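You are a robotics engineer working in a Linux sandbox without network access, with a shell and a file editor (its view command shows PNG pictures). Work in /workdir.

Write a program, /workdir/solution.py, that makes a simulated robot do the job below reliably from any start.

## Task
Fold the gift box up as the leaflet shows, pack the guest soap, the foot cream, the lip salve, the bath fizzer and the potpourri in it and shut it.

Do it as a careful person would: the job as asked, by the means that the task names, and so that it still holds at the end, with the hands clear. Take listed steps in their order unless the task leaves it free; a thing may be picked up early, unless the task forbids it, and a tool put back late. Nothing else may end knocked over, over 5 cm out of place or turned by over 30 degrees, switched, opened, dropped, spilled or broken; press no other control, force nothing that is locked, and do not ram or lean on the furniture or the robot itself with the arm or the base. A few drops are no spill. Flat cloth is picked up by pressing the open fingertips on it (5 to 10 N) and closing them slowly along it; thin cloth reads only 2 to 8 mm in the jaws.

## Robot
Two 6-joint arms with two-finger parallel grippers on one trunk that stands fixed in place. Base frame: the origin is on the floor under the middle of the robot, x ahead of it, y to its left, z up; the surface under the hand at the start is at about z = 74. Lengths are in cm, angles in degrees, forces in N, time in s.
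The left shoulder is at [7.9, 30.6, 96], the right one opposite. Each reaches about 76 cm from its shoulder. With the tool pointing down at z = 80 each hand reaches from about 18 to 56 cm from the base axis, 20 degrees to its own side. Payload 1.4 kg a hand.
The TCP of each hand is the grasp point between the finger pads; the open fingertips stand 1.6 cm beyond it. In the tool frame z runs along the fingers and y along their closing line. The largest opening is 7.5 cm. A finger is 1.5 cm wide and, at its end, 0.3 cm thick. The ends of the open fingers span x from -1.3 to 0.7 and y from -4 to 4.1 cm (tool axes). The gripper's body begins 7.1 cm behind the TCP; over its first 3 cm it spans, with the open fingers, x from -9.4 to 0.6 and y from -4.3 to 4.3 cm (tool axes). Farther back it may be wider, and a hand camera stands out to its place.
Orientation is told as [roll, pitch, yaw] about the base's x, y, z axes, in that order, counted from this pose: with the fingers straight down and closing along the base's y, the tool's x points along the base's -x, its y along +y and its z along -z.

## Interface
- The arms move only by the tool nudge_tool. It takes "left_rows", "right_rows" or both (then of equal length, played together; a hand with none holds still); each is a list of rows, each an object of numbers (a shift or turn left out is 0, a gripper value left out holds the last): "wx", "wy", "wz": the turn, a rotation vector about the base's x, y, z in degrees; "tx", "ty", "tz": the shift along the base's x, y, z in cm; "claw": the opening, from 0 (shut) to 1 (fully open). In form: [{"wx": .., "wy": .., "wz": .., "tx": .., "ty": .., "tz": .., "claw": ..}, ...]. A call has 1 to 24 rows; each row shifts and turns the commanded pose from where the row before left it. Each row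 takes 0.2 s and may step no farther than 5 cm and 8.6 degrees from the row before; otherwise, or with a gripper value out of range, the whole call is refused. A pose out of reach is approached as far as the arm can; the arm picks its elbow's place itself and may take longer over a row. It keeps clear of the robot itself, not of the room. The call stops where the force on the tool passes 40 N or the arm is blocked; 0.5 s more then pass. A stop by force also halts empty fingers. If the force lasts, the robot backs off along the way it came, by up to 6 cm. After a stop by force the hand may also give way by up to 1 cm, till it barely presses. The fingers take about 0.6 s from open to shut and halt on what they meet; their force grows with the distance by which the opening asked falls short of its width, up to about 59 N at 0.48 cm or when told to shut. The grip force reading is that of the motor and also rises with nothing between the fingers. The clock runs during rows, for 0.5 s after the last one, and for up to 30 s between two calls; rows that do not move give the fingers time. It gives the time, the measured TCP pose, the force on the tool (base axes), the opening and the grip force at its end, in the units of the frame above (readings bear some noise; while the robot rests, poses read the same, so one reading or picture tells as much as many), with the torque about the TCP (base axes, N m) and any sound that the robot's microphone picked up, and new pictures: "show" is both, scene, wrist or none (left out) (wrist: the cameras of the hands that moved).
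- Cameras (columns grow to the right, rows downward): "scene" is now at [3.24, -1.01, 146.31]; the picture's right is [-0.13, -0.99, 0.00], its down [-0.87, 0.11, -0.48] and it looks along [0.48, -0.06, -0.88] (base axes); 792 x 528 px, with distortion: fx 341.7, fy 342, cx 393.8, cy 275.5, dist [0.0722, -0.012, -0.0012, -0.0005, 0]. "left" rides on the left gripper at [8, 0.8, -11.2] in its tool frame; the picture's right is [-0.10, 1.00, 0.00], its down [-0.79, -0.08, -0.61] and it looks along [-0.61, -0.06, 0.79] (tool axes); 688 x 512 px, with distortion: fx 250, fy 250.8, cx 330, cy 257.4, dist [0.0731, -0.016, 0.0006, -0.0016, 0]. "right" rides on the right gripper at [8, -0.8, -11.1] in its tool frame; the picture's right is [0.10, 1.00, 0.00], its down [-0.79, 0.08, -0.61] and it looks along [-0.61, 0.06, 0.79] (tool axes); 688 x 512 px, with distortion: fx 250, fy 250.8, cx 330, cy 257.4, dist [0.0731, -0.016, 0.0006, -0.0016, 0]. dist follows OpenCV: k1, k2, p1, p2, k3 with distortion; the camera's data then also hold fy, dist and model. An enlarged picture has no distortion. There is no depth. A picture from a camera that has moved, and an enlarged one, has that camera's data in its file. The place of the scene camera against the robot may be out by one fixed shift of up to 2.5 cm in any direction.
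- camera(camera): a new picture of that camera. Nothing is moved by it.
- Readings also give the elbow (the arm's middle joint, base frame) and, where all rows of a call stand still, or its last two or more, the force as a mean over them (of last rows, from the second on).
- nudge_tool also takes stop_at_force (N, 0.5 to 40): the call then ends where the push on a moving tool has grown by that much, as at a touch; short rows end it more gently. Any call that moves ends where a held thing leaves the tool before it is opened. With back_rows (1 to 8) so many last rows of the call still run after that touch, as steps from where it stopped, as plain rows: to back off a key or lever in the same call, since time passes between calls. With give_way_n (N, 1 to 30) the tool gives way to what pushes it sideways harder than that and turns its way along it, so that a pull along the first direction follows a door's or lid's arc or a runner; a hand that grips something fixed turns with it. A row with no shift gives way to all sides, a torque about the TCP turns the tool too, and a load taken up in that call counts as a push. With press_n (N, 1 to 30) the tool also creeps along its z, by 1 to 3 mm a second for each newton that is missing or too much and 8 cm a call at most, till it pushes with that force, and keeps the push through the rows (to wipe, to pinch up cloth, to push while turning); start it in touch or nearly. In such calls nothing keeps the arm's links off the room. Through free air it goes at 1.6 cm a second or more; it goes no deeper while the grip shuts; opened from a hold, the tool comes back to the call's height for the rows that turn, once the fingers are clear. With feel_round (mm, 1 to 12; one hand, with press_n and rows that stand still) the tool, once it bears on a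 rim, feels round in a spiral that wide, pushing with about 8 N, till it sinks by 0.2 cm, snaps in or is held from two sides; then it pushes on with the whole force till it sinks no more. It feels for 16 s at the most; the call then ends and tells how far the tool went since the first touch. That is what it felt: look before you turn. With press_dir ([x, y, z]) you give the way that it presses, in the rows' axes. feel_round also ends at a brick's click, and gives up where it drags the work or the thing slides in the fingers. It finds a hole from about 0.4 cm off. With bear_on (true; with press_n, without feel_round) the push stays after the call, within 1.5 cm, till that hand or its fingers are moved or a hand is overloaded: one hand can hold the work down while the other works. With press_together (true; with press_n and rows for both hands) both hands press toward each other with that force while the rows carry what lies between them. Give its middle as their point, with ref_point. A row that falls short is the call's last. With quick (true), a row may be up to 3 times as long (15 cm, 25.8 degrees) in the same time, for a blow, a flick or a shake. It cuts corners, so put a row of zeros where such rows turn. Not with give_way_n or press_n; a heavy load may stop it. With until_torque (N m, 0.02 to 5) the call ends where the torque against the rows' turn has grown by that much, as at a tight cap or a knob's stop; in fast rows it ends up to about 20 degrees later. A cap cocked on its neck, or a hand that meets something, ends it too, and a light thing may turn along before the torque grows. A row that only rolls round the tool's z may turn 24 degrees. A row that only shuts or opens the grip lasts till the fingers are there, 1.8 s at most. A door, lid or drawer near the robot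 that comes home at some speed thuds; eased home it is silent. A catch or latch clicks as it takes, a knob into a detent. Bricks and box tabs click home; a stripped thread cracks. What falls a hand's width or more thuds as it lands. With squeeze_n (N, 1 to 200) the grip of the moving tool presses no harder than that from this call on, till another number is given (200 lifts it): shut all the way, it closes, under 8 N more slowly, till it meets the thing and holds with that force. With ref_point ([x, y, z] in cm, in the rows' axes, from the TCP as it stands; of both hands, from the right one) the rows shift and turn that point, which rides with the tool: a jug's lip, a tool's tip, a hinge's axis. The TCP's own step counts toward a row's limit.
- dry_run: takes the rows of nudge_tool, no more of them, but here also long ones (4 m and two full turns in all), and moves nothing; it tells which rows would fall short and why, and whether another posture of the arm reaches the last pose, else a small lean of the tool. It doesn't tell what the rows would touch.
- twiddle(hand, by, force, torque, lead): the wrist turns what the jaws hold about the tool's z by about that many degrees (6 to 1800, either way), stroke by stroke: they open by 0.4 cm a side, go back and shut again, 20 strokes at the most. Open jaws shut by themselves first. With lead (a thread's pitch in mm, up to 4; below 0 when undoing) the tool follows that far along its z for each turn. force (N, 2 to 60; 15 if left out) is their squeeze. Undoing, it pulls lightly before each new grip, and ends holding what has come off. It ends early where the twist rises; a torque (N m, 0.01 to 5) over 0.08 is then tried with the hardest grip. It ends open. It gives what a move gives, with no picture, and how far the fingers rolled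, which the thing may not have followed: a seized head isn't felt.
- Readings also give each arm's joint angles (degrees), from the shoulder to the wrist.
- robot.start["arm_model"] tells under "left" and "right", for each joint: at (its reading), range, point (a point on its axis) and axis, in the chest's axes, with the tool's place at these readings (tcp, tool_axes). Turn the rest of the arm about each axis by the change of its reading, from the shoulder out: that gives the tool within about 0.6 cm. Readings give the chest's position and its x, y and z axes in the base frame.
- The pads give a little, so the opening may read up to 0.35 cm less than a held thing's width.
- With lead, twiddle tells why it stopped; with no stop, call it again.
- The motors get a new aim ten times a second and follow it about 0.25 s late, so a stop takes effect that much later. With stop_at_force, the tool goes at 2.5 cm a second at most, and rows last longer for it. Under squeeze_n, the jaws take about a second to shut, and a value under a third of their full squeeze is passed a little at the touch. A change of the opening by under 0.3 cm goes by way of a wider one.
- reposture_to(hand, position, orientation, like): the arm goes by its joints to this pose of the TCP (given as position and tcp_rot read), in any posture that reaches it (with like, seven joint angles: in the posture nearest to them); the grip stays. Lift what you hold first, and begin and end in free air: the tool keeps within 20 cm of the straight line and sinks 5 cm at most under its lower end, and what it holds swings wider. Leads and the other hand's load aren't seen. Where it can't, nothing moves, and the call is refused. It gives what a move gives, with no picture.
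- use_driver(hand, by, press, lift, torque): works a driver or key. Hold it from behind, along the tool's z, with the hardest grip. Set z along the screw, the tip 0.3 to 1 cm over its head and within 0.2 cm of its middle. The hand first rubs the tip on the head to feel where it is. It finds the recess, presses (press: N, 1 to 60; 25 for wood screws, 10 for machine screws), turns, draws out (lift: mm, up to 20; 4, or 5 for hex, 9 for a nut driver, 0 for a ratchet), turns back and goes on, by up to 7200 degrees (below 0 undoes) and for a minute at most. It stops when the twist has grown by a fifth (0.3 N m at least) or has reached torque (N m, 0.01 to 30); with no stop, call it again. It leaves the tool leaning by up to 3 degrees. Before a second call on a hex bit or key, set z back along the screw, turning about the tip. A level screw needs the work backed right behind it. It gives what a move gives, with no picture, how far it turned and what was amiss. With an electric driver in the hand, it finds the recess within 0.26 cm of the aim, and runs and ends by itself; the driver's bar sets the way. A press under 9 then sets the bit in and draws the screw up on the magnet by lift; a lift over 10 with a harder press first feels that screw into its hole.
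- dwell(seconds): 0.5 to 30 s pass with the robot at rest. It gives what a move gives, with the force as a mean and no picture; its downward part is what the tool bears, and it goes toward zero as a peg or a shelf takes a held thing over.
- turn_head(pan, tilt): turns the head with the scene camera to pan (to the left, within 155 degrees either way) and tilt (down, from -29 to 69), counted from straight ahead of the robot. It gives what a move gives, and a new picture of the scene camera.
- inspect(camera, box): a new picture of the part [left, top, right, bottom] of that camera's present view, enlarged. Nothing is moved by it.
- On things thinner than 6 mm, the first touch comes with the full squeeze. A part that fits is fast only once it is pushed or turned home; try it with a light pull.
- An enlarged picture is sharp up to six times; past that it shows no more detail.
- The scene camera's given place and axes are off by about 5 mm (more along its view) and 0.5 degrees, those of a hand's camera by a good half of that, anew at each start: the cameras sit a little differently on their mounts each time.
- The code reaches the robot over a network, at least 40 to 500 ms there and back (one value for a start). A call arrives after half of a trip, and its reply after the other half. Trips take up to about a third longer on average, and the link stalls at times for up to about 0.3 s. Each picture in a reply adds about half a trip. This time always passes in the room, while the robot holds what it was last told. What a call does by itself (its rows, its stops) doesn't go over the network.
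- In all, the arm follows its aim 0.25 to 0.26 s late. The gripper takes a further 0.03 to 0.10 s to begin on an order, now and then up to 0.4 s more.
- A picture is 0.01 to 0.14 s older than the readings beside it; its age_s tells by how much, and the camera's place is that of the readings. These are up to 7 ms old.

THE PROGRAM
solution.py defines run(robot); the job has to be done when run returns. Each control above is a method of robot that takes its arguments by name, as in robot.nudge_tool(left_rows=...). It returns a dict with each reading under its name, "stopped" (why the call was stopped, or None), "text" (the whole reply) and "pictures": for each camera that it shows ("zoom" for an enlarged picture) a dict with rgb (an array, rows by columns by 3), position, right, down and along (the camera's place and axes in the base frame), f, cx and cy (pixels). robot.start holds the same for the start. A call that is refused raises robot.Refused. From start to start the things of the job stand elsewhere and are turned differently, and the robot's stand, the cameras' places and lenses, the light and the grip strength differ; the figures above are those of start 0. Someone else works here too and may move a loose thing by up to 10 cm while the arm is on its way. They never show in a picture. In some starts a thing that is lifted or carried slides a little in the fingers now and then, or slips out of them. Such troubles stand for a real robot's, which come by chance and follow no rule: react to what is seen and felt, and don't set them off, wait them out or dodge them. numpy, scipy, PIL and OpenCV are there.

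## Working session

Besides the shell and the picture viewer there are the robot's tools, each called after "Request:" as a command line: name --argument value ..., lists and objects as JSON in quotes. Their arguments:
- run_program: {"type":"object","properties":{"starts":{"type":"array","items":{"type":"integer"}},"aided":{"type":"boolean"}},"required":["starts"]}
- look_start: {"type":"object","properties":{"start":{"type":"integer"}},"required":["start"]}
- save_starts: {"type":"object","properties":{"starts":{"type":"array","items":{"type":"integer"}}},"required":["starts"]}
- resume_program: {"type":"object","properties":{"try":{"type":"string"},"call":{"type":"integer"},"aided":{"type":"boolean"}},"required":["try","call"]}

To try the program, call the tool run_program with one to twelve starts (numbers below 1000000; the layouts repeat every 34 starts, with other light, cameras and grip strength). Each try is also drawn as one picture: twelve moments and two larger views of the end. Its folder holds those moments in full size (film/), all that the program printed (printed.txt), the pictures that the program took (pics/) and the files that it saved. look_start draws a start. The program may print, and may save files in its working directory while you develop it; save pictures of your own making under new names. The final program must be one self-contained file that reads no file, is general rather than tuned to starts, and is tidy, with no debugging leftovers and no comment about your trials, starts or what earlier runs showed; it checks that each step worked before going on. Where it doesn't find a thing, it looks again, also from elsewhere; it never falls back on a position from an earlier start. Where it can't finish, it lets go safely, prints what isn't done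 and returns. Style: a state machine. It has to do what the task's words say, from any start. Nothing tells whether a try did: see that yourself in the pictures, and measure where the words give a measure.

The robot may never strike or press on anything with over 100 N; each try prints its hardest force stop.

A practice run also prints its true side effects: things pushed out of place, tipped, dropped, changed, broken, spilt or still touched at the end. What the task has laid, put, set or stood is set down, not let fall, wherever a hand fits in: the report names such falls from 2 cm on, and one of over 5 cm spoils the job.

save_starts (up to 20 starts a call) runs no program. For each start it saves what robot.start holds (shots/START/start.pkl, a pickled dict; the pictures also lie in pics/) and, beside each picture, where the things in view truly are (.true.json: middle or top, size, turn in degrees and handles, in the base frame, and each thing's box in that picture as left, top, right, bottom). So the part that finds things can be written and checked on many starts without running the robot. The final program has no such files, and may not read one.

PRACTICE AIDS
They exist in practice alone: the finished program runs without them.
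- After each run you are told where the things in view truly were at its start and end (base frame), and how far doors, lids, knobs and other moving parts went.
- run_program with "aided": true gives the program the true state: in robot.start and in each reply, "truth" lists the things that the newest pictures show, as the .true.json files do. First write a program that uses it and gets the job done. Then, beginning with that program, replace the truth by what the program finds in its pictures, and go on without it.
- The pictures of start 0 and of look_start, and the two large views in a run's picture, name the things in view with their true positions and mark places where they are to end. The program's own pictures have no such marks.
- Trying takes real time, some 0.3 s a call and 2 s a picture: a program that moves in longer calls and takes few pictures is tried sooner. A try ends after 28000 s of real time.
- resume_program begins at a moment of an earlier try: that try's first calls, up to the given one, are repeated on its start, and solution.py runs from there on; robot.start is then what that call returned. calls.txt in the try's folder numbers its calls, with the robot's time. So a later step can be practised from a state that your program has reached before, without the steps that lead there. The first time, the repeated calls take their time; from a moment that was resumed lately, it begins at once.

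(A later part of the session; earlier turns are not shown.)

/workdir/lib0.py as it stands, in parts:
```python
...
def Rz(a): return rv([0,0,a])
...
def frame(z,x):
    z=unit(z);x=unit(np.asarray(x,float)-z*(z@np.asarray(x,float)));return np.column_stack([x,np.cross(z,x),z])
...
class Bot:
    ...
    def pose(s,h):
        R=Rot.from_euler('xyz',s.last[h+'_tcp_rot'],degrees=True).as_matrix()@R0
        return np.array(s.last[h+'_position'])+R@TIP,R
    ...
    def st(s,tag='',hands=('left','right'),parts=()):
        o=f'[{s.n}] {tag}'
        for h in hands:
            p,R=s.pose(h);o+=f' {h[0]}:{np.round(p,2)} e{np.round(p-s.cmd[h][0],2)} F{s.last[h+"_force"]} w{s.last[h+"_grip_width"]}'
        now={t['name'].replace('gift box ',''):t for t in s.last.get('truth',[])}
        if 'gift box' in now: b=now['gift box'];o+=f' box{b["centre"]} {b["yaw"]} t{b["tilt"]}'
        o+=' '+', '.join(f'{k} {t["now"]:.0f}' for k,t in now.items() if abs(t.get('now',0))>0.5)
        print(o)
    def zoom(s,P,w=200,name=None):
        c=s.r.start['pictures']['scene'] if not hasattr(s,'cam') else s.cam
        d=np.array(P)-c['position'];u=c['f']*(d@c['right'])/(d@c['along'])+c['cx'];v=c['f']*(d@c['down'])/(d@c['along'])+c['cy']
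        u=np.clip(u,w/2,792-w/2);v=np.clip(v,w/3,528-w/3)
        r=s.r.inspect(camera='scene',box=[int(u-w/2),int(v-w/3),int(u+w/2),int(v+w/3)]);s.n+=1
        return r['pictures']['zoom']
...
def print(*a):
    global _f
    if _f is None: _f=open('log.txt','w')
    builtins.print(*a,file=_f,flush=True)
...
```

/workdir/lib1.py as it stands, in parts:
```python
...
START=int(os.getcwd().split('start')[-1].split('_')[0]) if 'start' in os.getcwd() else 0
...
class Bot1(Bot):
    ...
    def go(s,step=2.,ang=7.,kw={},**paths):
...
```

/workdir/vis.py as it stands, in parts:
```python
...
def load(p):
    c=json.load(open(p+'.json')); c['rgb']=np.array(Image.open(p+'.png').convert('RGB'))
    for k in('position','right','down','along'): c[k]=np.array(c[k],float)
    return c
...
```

```bash
cd /workdir && ls && cat lib0.py && cat lib1.py
```

```text
__pycache__
geo.py
last.sh
lib0.py
lib1.py
mont.py
pics
rect.py
runs
shots
solution.py
start0
sum.py
sysid.py
vis.py
import numpy as np, cv2
from scipy.spatial.transform import Rotation as Rot
from PIL import Image
R0=np.diag([-1.,1.,-1.])
def rv(v): return Rot.from_rotvec(np.radians(v)).as_matrix()
def Rx(a): return rv([a,0,0])
def Ry(a): return rv([0,a,0])
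def Rz(a): return rv([0,0,a])
def logr(R): return np.degrees(Rot.from_matrix(R).as_rotvec())
def unit(v): v=np.asarray(v,float); return v/np.linalg.norm(v)
def frame(z,x):
    z=unit(z);x=unit(np.asarray(x,float)-z*(z@np.asarray(x,float)));return np.column_stack([x,np.cross(z,x),z])
TIP=np.array([-0.3,0,1.6])
class Kin:
    def __init__(s,m,chest):
        k=[0,1,3,4,5,6]
        s.q0=np.array(m['at'])[k];s.lim=np.array(m['range'])[k];s.pt=np.array(m['point'])[k]+chest;s.ax=np.array(m['axis'])[k]
        s.ax/=np.linalg.norm(s.ax,axis=1)[:,None]
        s.p=np.array(m['tcp'])+chest;s.R=Rot.from_matrix(np.array(m['tool_axes']).T).as_matrix()
        s.K=[np.array([[0,-a[2],a[1]],[a[2],0,-a[0]],[-a[1],a[0],0]]) for a in s.ax]; s.K2=[K@K for K in s.K]
    def fk(s,q):
        R=np.eye(3);t=np.zeros(3);A=[];P=[]
        for i,d in enumerate(np.radians(q-s.q0)):
            A.append(R@s.ax[i]);P.append(R@s.pt[i]+t)
            R=R@(np.eye(3)+np.sin(d)*s.K[i]+(1-np.cos(d))*s.K2[i]);t=P[-1]-R@s.pt[i]
        return R@s.p+t,R@s.R,np.array(A),np.array(P)
    def ik(s,p,R,q=None):
        q=(s.q0 if q is None else q).copy()
        for it in range(60):
            a,B,A,P=s.fk(q);e=np.r_[p-a,20*Rot.from_matrix(R@B.T).as_rotvec()]
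            if np.linalg.norm(e)<.02:break
            J=np.vstack([np.cross(A,a-P).T,20*A.T]);d=np.degrees(np.linalg.solve(J.T@J+.5*np.eye(6),J.T@e))
            q=np.clip(q+d*min(1,20/abs(d).max()),s.lim[:,0],s.lim[:,1]); q[2]=max(q[2],18)
        return q,np.linalg.norm(e)
class Bot:
    def __init__(s,robot):
        s.r=robot;s.last=robot.start;s.cmd={h:list(s.pose(h)) for h in('left','right')};s.n=0
        s.claw={h:min(1,s.last[h+'_grip_width']/7.5) for h in s.cmd}; s.T={}
        s.upd(s.last)
    def upd(s,r):
        for t in r.get('truth',[]): s.T[t['name'].replace('gift box ','')]=t
    def pose(s,h):
        R=Rot.from_euler('xyz',s.last[h+'_tcp_rot'],degrees=True).as_matrix()@R0
        return np.array(s.last[h+'_position'])+R@TIP,R
    def go(s,step=2.,ang=8.,kw={},**paths):
        """paths: hand=[(tip,R,claw),...]"""
        rows={h:[] for h in paths}
        for i in range(max(map(len,paths.values()))):
            n=1;W={}
            for h,pa in paths.items():
                w=list(pa[min(i,len(pa)-1)])+[None]*3;p0,A=s.cmd[h]
                p=p0 if w[0] is None else np.array(w[0],float);R=A if w[1] is None else w[1];c=s.claw[h] if w[2] is None else w[2]
                W[h]=(p,R,c);n=max(n,np.linalg.norm(p-p0)/step,np.linalg.norm(logr(R@A.T))/ang)
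            n=int(np.ceil(n-1e-6))
            for h,(p,R,c) in W.items():
                p0,A=s.cmd[h];w=logr(R@A.T)/n;prev=p0-A@TIP
                for k in range(1,n+1):
                    t=p0+(p-p0)*k/n-rv(w*k)@A@TIP;d=t-prev;prev=t
                    rows[h].append(dict(zip(('tx','ty','tz','wx','wy','wz','claw'),map(float,[*d,*w,np.clip(s.claw[h]+(c-s.claw[h])*k/n,0,1)]))))
                s.cmd[h]=[p,R];s.claw[h]=c
        N=len(next(iter(rows.values())))
        for i in range(0,N,24):
            s.last=s.r.nudge_tool(**{h+'_rows':v[i:i+24] for h,v in rows.items()},**kw);s.upd(s.last);s.n+=1
            ex={k:v for k,v in s.last.items() if not k.startswith(('left_','right_','chest','head','left joints','right joints')) and k not in('text','time','truth','pictures') and v}
            if ex: print('  !!',s.n,ex)
            if s.last['stopped']:
                for h in rows: s.cmd[h]=list(s.pose(h))
                return False
        return True
    def st(s,tag='',hands=('left','right'),parts=()):
        o=f'[{s.n}] {tag}'
        for h in hands:
            p,R=s.pose(h);o+=f' {h[0]}:{np.round(p,2)} e{np.round(p-s.cmd[h][0],2)} F{s.last[h+"_force"]} w{s.last[h+"_grip_width"]}'
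        now={t['name'].replace('gift box ',''):t for t in s.last.get('truth',[])}
        if 'gift box' in now: b=now['gift box'];o+=f' box{b["centre"]} {b["yaw"]} t{b["tilt"]}'
        o+=' '+', '.join(f'{k} {t["now"]:.0f}' for k,t in now.items() if abs(t.get('now',0))>0.5)
        print(o)
    def zoom(s,P,w=200,name=None):
        c=s.r.start['pictures']['scene'] if not hasattr(s,'cam') else s.cam
        d=np.array(P)-c['position'];u=c['f']*(d@c['right'])/(d@c['along'])+c['cx'];v=c['f']*(d@c['down'])/(d@c['along'])+c['cy']
        u=np.clip(u,w/2,792-w/2);v=np.clip(v,w/3,528-w/3)
        r=s.r.inspect(camera='scene',box=[int(u-w/2),int(v-w/3),int(u+w/2),int(v+w/3)]);s.n+=1
        return r['pictures']['zoom']
import builtins
_f=None
def print(*a):
    global _f
    if _f is None: _f=open('log.txt','w')
    builtins.print(*a,file=_f,flush=True)
np.set_printoptions(suppress=True)
from lib0 import *
import os
KP=np.array([80,80,80,10,10,10.]);LAG=np.array([.25,.65,.6,.47,.47,.45]);SAG=np.array([0,0,.2,-.12,0,0])
START=int(os.getcwd().split('start')[-1].split('_')[0]) if 'start' in os.getcwd() else 0
class Arm:
    def __init__(s,st,h):
        s.h=h;s.k=Kin(st['arm_model'][h],np.array(st['chest position']));s.q=s.k.q0.copy()
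        s.cp,s.cR=s.k.fk(s.q)[:2];s.p=s.cp+s.cR@TIP;s.R=s.cR;s.F=np.zeros(3);s.w=min(7.5,st[h+'_grip_width']);s.dir=np.zeros(6)
    def row(s,p,R,w,F):
        q,e=s.k.ik(p-R@TIP,R,s.q)
        if e>.3 and not getattr(s,'miss',0): print('  IK miss',s.h,np.round(p,1),round(e,1),np.round(q))
        s.miss=e>.3
        s.dir=np.clip(s.dir+(q-s.q)/.3,-1,1);s.q=q;_,_,A,P=s.k.fk(q)
        qc=q+np.degrees(np.cross(A,p-P)@F/100/KP)+LAG*s.dir*.9-SAG
        a,B=s.k.fk(np.clip(qc,s.k.lim[:,0]+.5,s.k.lim[:,1]-.5))[:2];d=a-s.cp;v=logr(B@s.cR.T)
        k=min(1,4.9/(np.linalg.norm(d)+1e-9),8.5/(np.linalg.norm(v)+1e-9));d*=k;v*=k
        s.cp=s.cp+d;s.cR=rv(v)@s.cR
        return dict(zip(('tx','ty','tz','wx','wy','wz','claw'),map(float,[*d,*v,np.clip(w/7.5,0,1)])))
class Bot1(Bot):
    def __init__(s,robot):
        super().__init__(robot);s.A={h:Arm(robot.start,h) for h in('left','right')}
    def go(s,step=2.,ang=7.,kw={},**paths):
        rows={h:[] for h in paths}
        for i in range(max(map(len,paths.values()))):
            n=1;W={}
            for h,pa in paths.items():
                a=s.A[h];w=list(pa[min(i,len(pa)-1)])+[None]*4
                W[h]=p,R,c,F=[o if v is None else np.array(v,float) for v,o in zip(w,(a.p,a.R,a.w,a.F))]
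                n=max(n,np.linalg.norm(p-a.p)/step,np.linalg.norm(logr(R@a.R.T))/ang,np.linalg.norm(F-a.F)/3)
            n=int(np.ceil(n-1e-6))
            for h,(p,R,c,F) in W.items():
                a=s.A[h];w=logr(R@a.R.T)
                for t in np.arange(1,n+1)/n: rows[h].append(a.row(a.p+(p-a.p)*t,rv(w*t)@a.R,a.w+(c-a.w)*t,a.F+(F-a.F)*t))
                a.p,a.R,a.w,a.F=p,R,c,F;s.cmd[h]=[p,R]
        N=len(next(iter(rows.values())))
        for i in range(0,N,24):
            s.last=s.r.nudge_tool(**{h+'_rows':v[i:i+24] for h,v in rows.items()},**kw);s.upd(s.last);s.n+=1
            ex={k:v for k,v in s.last.items() if not k.startswith(('left_','right_','chest','head','left joints','right joints')) and k not in('text','time','truth','pictures') and v}
            if ex: print('  !!',s.n,ex)
            if s.last['stopped']:
                for h in rows:
                    a=s.A[h];a.p,a.R=s.pose(h);a.cp=a.p-a.R@TIP;a.cR=a.R;a.F=np.zeros(3)
                return False
        return True
```

```bash
cd /workdir && cat solution.py && cat mont.py last.sh vis.py && ls runs && ls runs/012* | head -30
```

```text
import sys; sys.path.insert(0,'/workdir')
from lib1 import *
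def run(robot):
    b=Bot1(robot);v=START//34
    def W(*p):
        t=b.T['gift box'];return np.array(t['centre'][:2]+[74.])+B@np.array(p,float)
    B=Rz(b.T['gift box']['yaw'])
    F=lambda z,x:B@frame(z,x)
    s=[-1,1,-1][v];nm='left side' if s<0 else 'right side';Y=0 if s<0 else -4
    RL=F([0.1,-.6,-.8],[-1,0,0])
    RR=[F([0.1,.1,-1],[0,-1,0]),F([-.03,.3,-1],[-1,0,0]),F([0.0,.0,-1],[0,-1,0])][v];Z=[0,0,0]
    b.go(left=[(W(-s*5,Y+2,10),RL,0),(W(-s*5,Y+2,1.5),)],right=[(W(s*14.9,Y,10),RR,0),(W(s*14.9,Y,1.5),)],step=3)
    b.go(left=[(W(-s*5,Y+2,.2),),(),(None,None,None,[0,0,-16])],right=[(W(s*14.9,Y,.1),),(),(None,None,None,[0,0,-1.5])],step=.4);b.st()
    for f in ([-s*6,0,-1.5],[-s*6,0,-1.5],[-s*6,0,0]):
        p=b.pose('right')[0];b.A['right'].p=p
        b.go(right=[(p,None,None,f),()],left=[(None,None,None,[s*3,0,-16])]);b.st('',['right'])
    def arc(a,r): return p+B@[-s*(5.1-r*np.cos(np.radians(a))),0,r*np.sin(np.radians(a))]
    for a in (5,10,25,40,55):
        t=np.radians(a);f=6-a/20
        b.go(right=[(arc(a,5.1),None,None,[-s*f*np.cos(t),0,-f*np.sin(t)+1])],step=.5);b.st(a,['right'])
    if b.T[nm]['now']<20: return
    b.zoom(W(s*10,0,0),180)
    b.go(right=[(W(s*11.5,Y,2),None,None,Z)],left=[(None,None,None,[0,0,-16])]);b.st('',['right'])
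    for a in (70,90,110,130,150,170):
        b.go(right=[(arc(min(a,90),3.8),),(arc(min(a,130),3.8),),(arc(a,3.8),),()],step=1);b.st(a,['right'])
        b.go(right=[(arc(min(a,130),3.8),),(arc(min(a,90),3.8),),(W(s*14,Y,2),)],step=1);b.st('rel',[])
        if a in(110,170):
            robot.dwell(seconds=15);b.go(right=[()]);b.st('wait',[])
    b.zoom(W(s*10,0,0),180)
import sys,glob,numpy as np,cv2
from PIL import Image
# mont.py run pattern cols width
run=sorted(glob.glob(f'runs/{sys.argv[1]}*'))[-1]
fs=sorted(f for p in sys.argv[2].split(',') for f in glob.glob(f'{run}/{p}'))
cols=int(sys.argv[3]) if len(sys.argv)>3 else 3;w=int(sys.argv[4]) if len(sys.argv)>4 else 520
if len(sys.argv)>5: a,b=sys.argv[5].split(':');fs=fs[int(a) if a else None:int(b) if b else None]
h=w*2//3;ims=[]
for f in fs:
    im=Image.open(f).convert('RGB');k=min(w/im.width,h/im.height);im=np.array(im.resize((int(im.width*k),int(im.height*k)),Image.LANCZOS))
    o=np.zeros((h,w,3),'u1');o[:im.shape[0],:im.shape[1]]=im
    cv2.putText(o,f.split('/')[-1][:-4],(3,14),0,.5,(0,0,255),2);ims.append(o)
while len(ims)%cols: ims.append(0*ims[0])
Image.fromarray(np.vstack([np.hstack(ims[i:i+cols]) for i in range(0,len(ims),cols)])).save('pics/m.png');print(run,len(fs))
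for d in $(ls -d /workdir/runs/* | tail -${1:-1}); do echo "== $d"; cut -c1-${3:-200} $d/log.txt 2>/dev/null | tail -n ${2:-40}; tail -n 6 $d/printed.txt; done
import json,numpy as np,cv2
from PIL import Image
def load(p):
    c=json.load(open(p+'.json')); c['rgb']=np.array(Image.open(p+'.png').convert('RGB'))
    for k in('position','right','down','along'): c[k]=np.array(c[k],float)
    return c
def proj(c,P):
    d=np.asarray(P,float)-c['position'];z=d@c['along'];x=d@c['right']/z;y=d@c['down']/z
    if c.get('dist') is not None:
        k1,k2,p1,p2,k3=c['dist'];r=x*x+y*y;s=1+k1*r+k2*r*r+k3*r**3
        x,y=x*s+2*p1*x*y+p2*(r+2*x*x),y*s+p1*(r+2*y*y)+2*p2*x*y
    return np.stack([c['f']*x+c['cx'],c.get('fy',c['f'])*y+c['cy']],-1)
001_start0
003_start0
004_start1
005_start9
006_start9
007_start0
007_start9
008_start111
008_start43
008_start77
008_start9
009_start43
009_start9
010_start43
010_start9
011_start43
011_start9
012_start43
012_start77
012_start9
runs/012_start43:
calls.txt
film
film.png
log.txt
pics
printed.txt
solution.py

runs/012_start77:
calls.txt
film
film.png
log.txt
pics
printed.txt
solution.py

runs/012_start9:
calls.txt
film
film.png
log.txt
pics
printed.txt
solution.py
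```

View /workdir/start0/pics/000_scene.png

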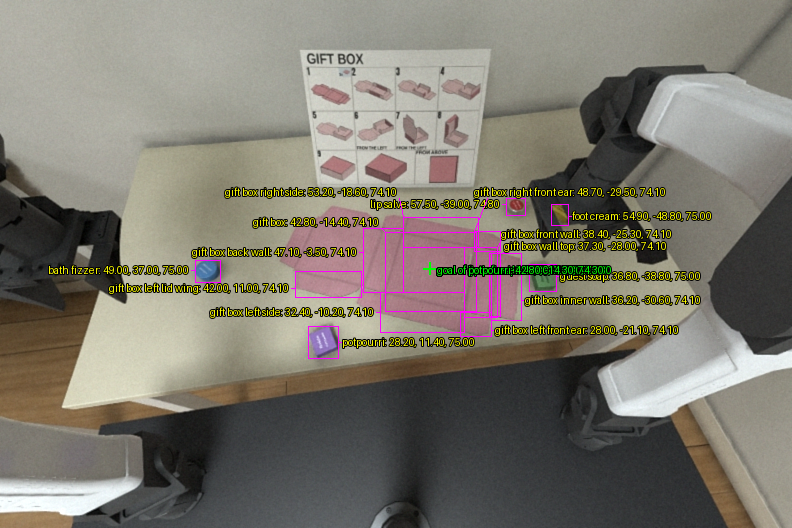

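```bash
cd /workdir && ls runs/001_start0/pics | head -40; ls pics; sh last.sh 3 14 170
```

```text
000_left.json
000_left.png
000_right.json
000_right.png
000_scene.json
000_scene.png
001_zoom.json
001_zoom.png
002_zoom.json
002_zoom.png
003_zoom.json
003_zoom.png
004_zoom.json
004_zoom.png
005_zoom.json
005_zoom.png
006_zoom.json
006_zoom.png
007_zoom.json
007_zoom.png
m.png
m0.png
m1.png
rect.png
== /workdir/runs/012_start43
[4]  r:[ 48.56 -12.5   74.84] e[0.11 0.1  0.12] F[-5.9, -1.9, 3.0] w0.0 box[43.1, -6.4, 74.2] -2.0 t0 
  IK miss right [ 48.6 -12.5  74.8] 1.6 [10. 89. 18. 88. 61. 16.]
  !! 5 {'stops so far': '2, the hardest at 40 N'}
[5]  r:[ 48.36 -12.18  74.69] e[-0.2   0.32 -0.15] F[-6.1, -3.7, 9.9] w0.0 box[43.0, -6.2, 74.2] -2.0 t0 
  !! 6 {'stops so far': '2, the hardest at 40 N'}
[6] 5 r:[ 48.45 -12.08  74.85] e[-0.1   0.42 -0.43] F[4.2, 0.9, 1.0] w0.0 box[43.0, -6.1, 74.1] -2.0 t0 
  !! 7 {'stops so far': '2, the hardest at 40 N'}
[7] 10 r:[ 48.15 -12.09  74.95] e[-0.34  0.4  -0.77] F[8.8, 0.6, -3.5] w0.0 box[43.0, -6.0, 74.2] -2.0 t0 
  !! 8 {'stops so far': '2, the hardest at 40 N'}
[8] 25 r:[ 46.87 -12.43  76.46] e[-1.22  0.06 -0.54] F[7.6, 1.3, -1.9] w0.0 box[43.0, -6.0, 74.2] -2.0 t0 
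  !! 9 {'stops so far': '2, the hardest at 40 N'}
[9] 40 r:[ 46.02 -12.6   77.67] e[-1.35 -0.13 -0.45] F[10.7, 1.0, -2.5] w0.0 box[43.0, -6.0, 74.2] -2.0 t0 
  !! 10 {'stops so far': '2, the hardest at 40 N'}
[10] 55 r:[ 45.67 -12.72  78.4 ] e[-0.72 -0.26 -0.62] F[1.4, 0.5, 0.1] w0.0 box[43.0, -6.0, 74.2] -2.0 t0 
== /workdir/runs/012_start77
[2]  l:[47.46 -5.28 73.9 ] e[-0.08  0.31 -0.3 ] F[1.7, 0.5, 17.2] w0.0 r:[27.58 -7.2  74.06] e[-0.02  0.04 -0.04] F[-0.1, 0.5, 3.3] w0.0 box[42.5, -7.5, 74.1] -1.0 t0 
[3]  r:[28.24 -7.22 74.1 ] e[ 0.65 -0.02  0.04] F[-6.8, -1.7, 3.5] w0.0 box[42.5, -7.5, 74.1] -1.0 t0 
[4]  r:[28.3  -7.26 74.14] e[ 0.06 -0.04  0.04] F[-10.5, -2.8, 2.5] w0.0 box[42.5, -7.5, 74.1] -1.0 t0 
[5]  r:[28.35 -7.27 74.27] e[ 0.05 -0.01  0.13] F[-7.8, -0.1, 1.1] w0.0 box[42.5, -7.5, 74.1] -1.0 t0 left side 2
[6] 5 r:[28.36 -7.25 74.39] e[ 0.04  0.01 -0.19] F[-6.8, 0.6, -2.8] w0.0 box[42.5, -7.5, 74.1] -1.0 t0 left side 2
[7] 10 r:[28.39 -7.24 74.7 ] e[ 0.01  0.02 -0.33] F[-6.7, 1.3, -5.2] w0.0 box[42.5, -7.5, 74.1] -1.0 t0 left side 6
[8] 25 r:[31.55 -6.15 76.64] e[2.78 1.12 0.34] F[-0.4, 0.5, -0.7] w0.0 box[42.5, -7.5, 74.1] -1.0 t0 
[9] 40 r:[31.58 -6.79 77.43] e[2.09 0.5  0.01] F[2.0, 3.4, -3.6] w0.0 box[42.5, -7.5, 74.1] -1.0 t0 
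[10] 55 r:[31.9  -7.04 78.34] e[1.43 0.27 0.03] F[-0.7, -0.2, -0.4] w0.0 box[42.5, -7.5, 74.1] -1.0 t0 
== /workdir/runs/012_start9
[2]  l:[47.3  -5.18 73.88] e[-0.24  0.41 -0.32] F[-4.3, 2.4, 19.8] w0.0 r:[27.47 -7.07 74.14] e[-0.13  0.17  0.04] F[0.0, 1.5, 4.6] w0.0 box[42.5, -7.5, 74.1] -1.0 t0 
[3]  r:[28.27 -7.   74.27] e[0.79 0.07 0.13] F[-3.0, -0.7, 1.2] w0.0 box[42.5, -7.5, 74.1] -1.0 t0 
[4]  r:[28.35 -7.04 74.29] e[ 0.08 -0.04  0.01] F[-10.0, -2.2, 0.6] w0.0 box[42.5, -7.5, 74.1] -1.0 t0 
[5]  r:[28.37 -7.04 74.31] e[ 0.02 -0.    0.03] F[-8.6, -0.9, 1.2] w0.0 box[42.5, -7.5, 74.1] -1.0 t0 
[6] 5 r:[28.43 -7.02 74.61] e[ 0.06  0.02 -0.12] F[-4.3, 4.7, -5.6] w0.0 box[42.5, -7.5, 74.1] -1.0 t0 left side 3
[7] 10 r:[31.36 -5.95 76.24] e[2.93 1.09 1.07] F[1.2, 2.3, -2.4] w0.0 box[42.5, -7.5, 74.1] -1.0 t0 
[8] 25 r:[31.61 -6.32 77.13] e[2.78 0.72 0.69] F[-0.6, 0.6, -1.3] w0.0 box[42.5, -7.5, 74.1] -1.0 t0 
[9] 40 r:[31.35 -6.5  77.85] e[1.8  0.56 0.29] F[2.2, 1.9, -3.4] w0.0 box[42.5, -7.5, 74.1] -1.0 t0 
[10] 55 r:[31.56 -6.75 78.53] e[1.04 0.33 0.06] F[0.4, 4.1, -3.8] w0.0 box[42.5, -7.5, 74.1] -1.0 t0 
```

View /workdir/runs/012_start77/film.png

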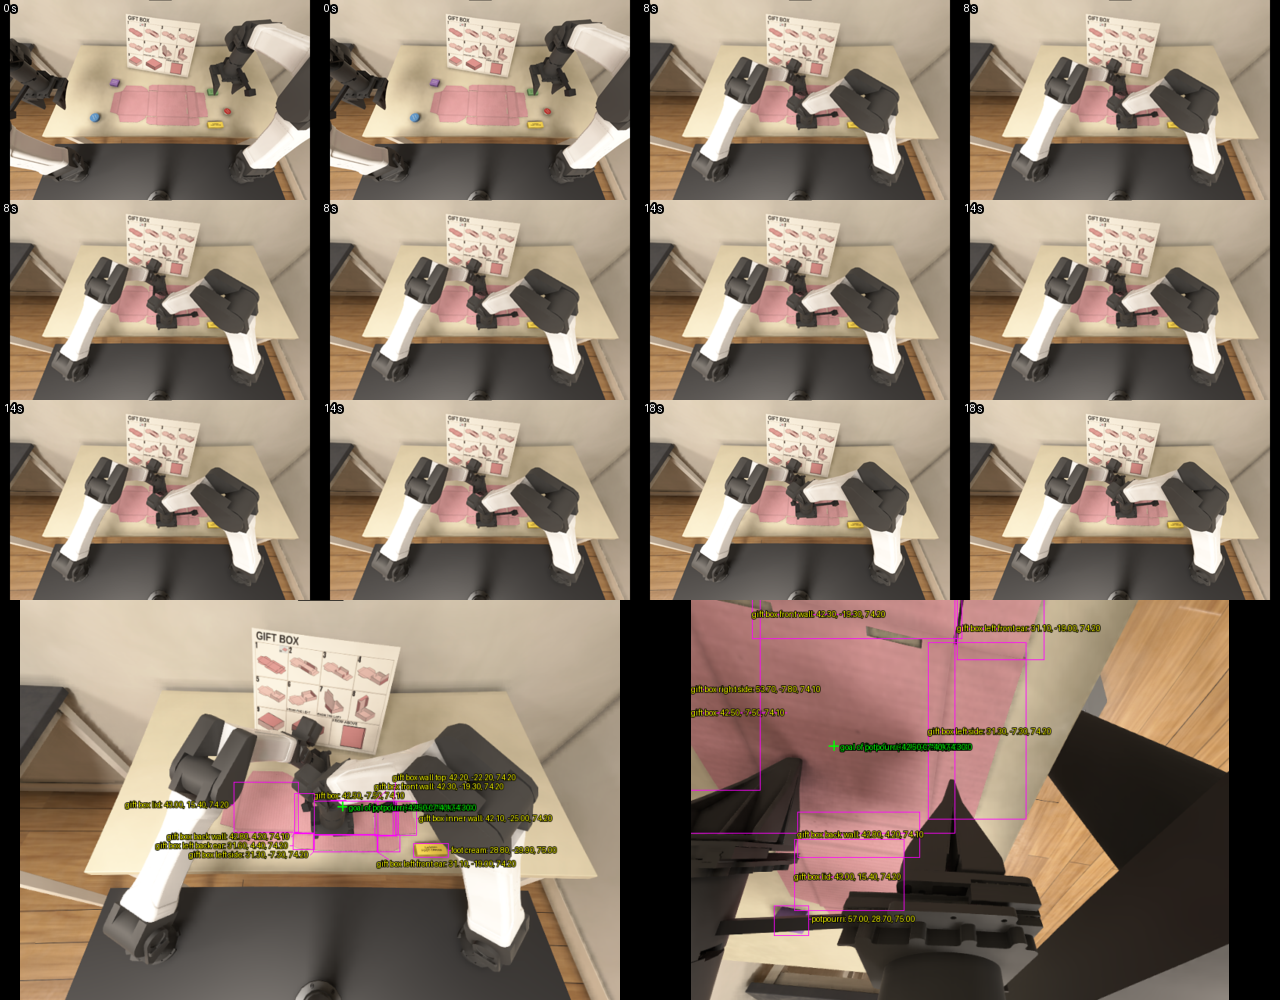

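```bash
cd /workdir && python3 mont.py 001 'pics/*zoom.png' 2 792 0:4; python3 -c "
import json
t=json.load(open('shots/1/pics/000_scene.true.json'))
for x in (t if isinstance(t,list) else t.get('things',t)): print(x)
" | cut -c1-420
```

```text
runs/001_start0 4
{'name': 'gift box', 'centre': [37.3, 1.4, 74.1], 'size': [17.3, 18.3, 0.3], 'yaw': 5.0, 'tilt': 0, 'foot_top_z': [74.0, 74.3], 'box': [364, 207, 447, 280]}
{'name': 'guest soap', 'centre': [28.0, -28.6, 75.0], 'size': [5.8, 4.0, 2.0], 'yaw': 35.0, 'tilt': 0, 'foot_top_z': [74.0, 76.0], 'box': [525, 280, 560, 313]}
{'name': 'gift box inside', 'top': [37.3, 1.6, 74.3], 'size': [14.6, 14.6], 'yaw': 5.0}
{'name': 'foot cream', 'centre': [46.4, -26.6, 75.0], 'size': [7.8, 3.0, 2.0], 'yaw': -51.0, 'tilt': 0, 'foot_top_z': [74.0, 76.0], 'box': [513, 205, 551, 235]}
{'name': 'lip salve', 'centre': [44.1, -41.9, 74.8], 'size': [4.2, 4.2, 1.7], 'yaw': 8.0, 'tilt': 0, 'foot_top_z': [74.0, 75.7], 'box': [589, 226, 613, 246]}
{'name': 'bath fizzer', 'centre': [41.1, 45.9, 75.0], 'size': [4.8, 4.8, 2.0], 'yaw': -169.0, 'tilt': 0, 'foot_top_z': [74.0, 76.0], 'box': [207, 190, 232, 212]}
{'name': 'potpourri', 'centre': [58.6, 37.3, 75.0], 'size': [5.0, 4.5, 2.0], 'yaw': 101.0, 'tilt': 0, 'foot_top_z': [74.0, 76.0], 'box': [263, 136, 287, 157]}
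{'name': 'gift box lid flap', 'centre': [34.3, 35.0, 74.1], 'handles': [[34.2, 36.4, 74.1]], 'moves': 'turns', 'axis': [1.0, 0.09, 0.0], 'pivot': [34.5, 32.9, 74.1], 'now': 0.0, 'shut_open': [90.0, 0.0], 'box': [243, 206, 275, 266]}
{'name': 'gift box lid', 'centre': [35.3, 24.3, 74.1], 'moves': 'turns', 'axis': [1.0, 0.09, 0.0], 'pivot': [36.0, 15.6, 74.1], 'now': 0.0, 'shut_open': [90.0, 0.0], 'box': [261, 204, 348, 272]}
{'name': 'gift box right lid wing', 'centre': [45.4, 25.5, 74.1], 'handles': [[46.8, 26.8, 74.1]], 'moves': 'turns', 'axis': [0.09, -1.0, 0.0], 'pivot': [43.4, 25.0, 74.1], 'now': 0.0, 'shut_open': [90.0, 0.0], 'box': [278, 189, 345, 208]}
{'name': 'gift box left lid wing', 'centre': [25.1, 23.7, 74.1], 'handles': [[23.5, 24.8, 74.1]], 'moves': 'turns', 'axis': [-0.09, 1.0, 0.0], 'pivot': [27.1, 23.6, 74.1], 'now': 0.0, 'shut_open': [90.0, 0.0], 'box': [265, 268, 338, 289]}
{'name': 'gift box inner wall', 'centre': [38.8, -15.9, 74.1], 'handles': [[38.9, -17.7, 74.1]], 'moves': 'turns', 'axis': [-1.0, -0.09, 0.0], 'pivot': [38.6, -13.4, 74.1], 'now': 0.0, 'shut_open': [90.0, 0.0], 'box': [470, 213, 496, 279]}
{'name': 'gift box back wall', 'centre': [36.2, 13.1, 74.1], 'moves': 'turns', 'axis': [1.0, 0.09, 0.0], 'pivot': [36.5, 10.6, 74.1], 'now': -0.0, 'shut_open': [90.0, 0.0], 'box': [340, 206, 370, 275]}
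{'name': 'gift box left front ear', 'centre': [27.1, -11.2, 74.1], 'handles': [[28.4, -13.4, 74.1]], 'moves': 'turns', 'axis': [-1.0, -0.09, 0.0], 'pivot': [26.8, -8.3, 74.1], 'now': -0.0, 'shut_open': [90.0, 0.0], 'box': [446, 280, 473, 301]}
{'name': 'gift box wall top', 'centre': [38.5, -13.1, 74.1], 'moves': 'turns', 'axis': [-1.0, -0.09, 0.0], 'pivot': [38.5, -12.8, 74.1], 'now': -0.0, 'shut_open': [90.0, 0.0], 'box': [468, 213, 473, 279]}
{'name': 'gift box right back ear', 'centre': [47.4, 14.1, 74.1], 'handles': [[46.8, 16.2, 74.1]], 'moves': 'turns', 'axis': [1.0, 0.09, 0.0], 'pivot': [47.7, 11.2, 74.1], 'now': 0.0, 'shut_open': [90.0, 0.0], 'box': [347, 189, 372, 207]}
```

View /workdir/pics/m.png

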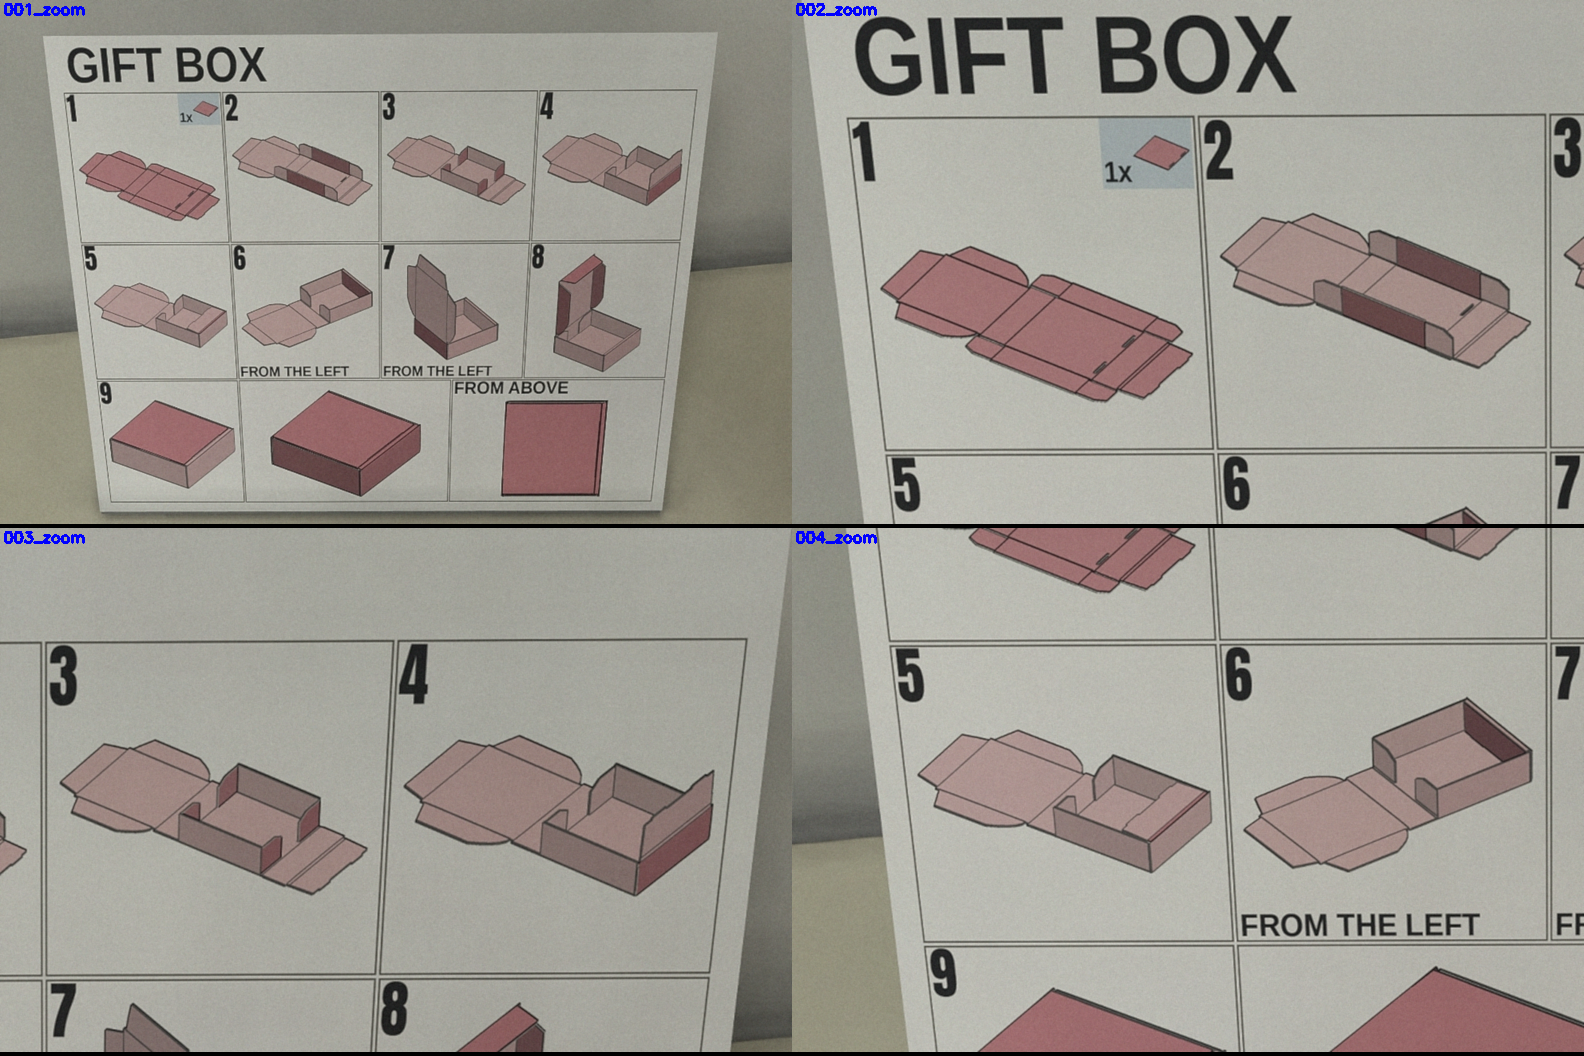

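```bash
cd /workdir && cat > solution.py <<'E'
import sys; sys.path.insert(0,'/workdir')
from lib1 import *
def run(robot):
    b=Bot1(robot);v=START//34
    def W(*p):
        t=b.T['gift box'];return np.array(t['centre'][:2]+[74.])+B@np.array(p,float)
    B=Rz(b.T['gift box']['yaw'])
    F=lambda z,x:B@frame(z,x)
    Z=np.zeros(3);U=np.array([0,0,1.])
    if v==0: E=(-11,-14.65);n=[0,1,0];L=5.8;H=4;hp=(-10.5,3);nm='left front ear';RR=F([0,.1,-1],[-1,0,0]);hf=14
    if v==1: E=(0,-19.85);n=[0,1,0];L=7.2;H=4;hp=(0,2);nm='inner wall';RR=F([0,.1,-1],[-1,0,0]);hf=14
    if v==2: E=(-13.8,-3);n=[1,0,0];L=5.1;H=12;hp=(5,-2);nm='left side';RR=F([0.1,.1,-1],[0,-1,0]);hf=22
    if v==3: E=(-13.8,-3);n=[1,0,0];L=5.1;H=12;hp=(5,-2);nm='left side';RR=F([0.0,.3,-1],[-1,0,0]);hf=22
    n=B@n
    RL=F([0.1,-.6,-.8],[-1,0,0]) if v<2 else F([-.2,-.7,-.7],[-1,0,0])
    b.go(left=[(W(*hp,10),RL,0),(W(*hp,1.5),)],right=[(W(*E,10)-n*1.1,RR,0),(W(*E,1.5)-n*1.1,)],step=3)
    b.go(left=[(W(*hp,.2),),(),(None,None,None,[0,0,-hf])],right=[(W(*E,.1)-n*1.1,),(),(None,None,None,[0,0,-1.5])],step=.4);b.st()
    for f in (n*6-1.5*U,n*H-1.5*U):
        p=b.pose('right')[0];b.A['right'].p=p
        b.go(right=[(p,None,None,f),()],left=[(None,None,None,-n*(f@n-3)-hf*U)]);b.st('',['right'])
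    p=b.pose('right')[0];b.A['right'].p=p
    def arc(a,r): return p+n*(L-r*np.cos(np.radians(a)))+U*r*np.sin(np.radians(a))
    for a in (10,25,40,55,70):
        t=np.radians(a);f=min(H,H*25/a)
        b.go(right=[(arc(a,L),None,None,n*f*np.cos(t)+U*(-f*np.sin(t)+.5))],left=[(None,None,None,-n*max(0,f-3)-hf*U)],step=.5);b.st(a,['right'])
    b.zoom(W(*E,0),180)
    if b.T[nm]['now']<10: return
    b.go(right=[(arc(65,L-1.5),None,None,Z)],left=[(None,None,None,[0,0,-hf])]);b.st('',['right'])
    r=L-1.5
    for a in (70,90,110,130,150,170):
        b.go(right=[(arc(min(a,90),r),),(arc(min(a,130),r),),(arc(a,r),),()],step=1);b.st(a,['right'])
        b.go(right=[(arc(min(a,130),r),),(arc(min(a,90),r),),(arc(min(a,50),r),),(arc(20,L-1),)],step=1);b.st('rel',[])
        if a in(110,170):
            robot.dwell(seconds=10);b.go(right=[()]);b.st('wait',[])
    b.zoom(W(*E,0),180)
E
```

```text
(no output)
```

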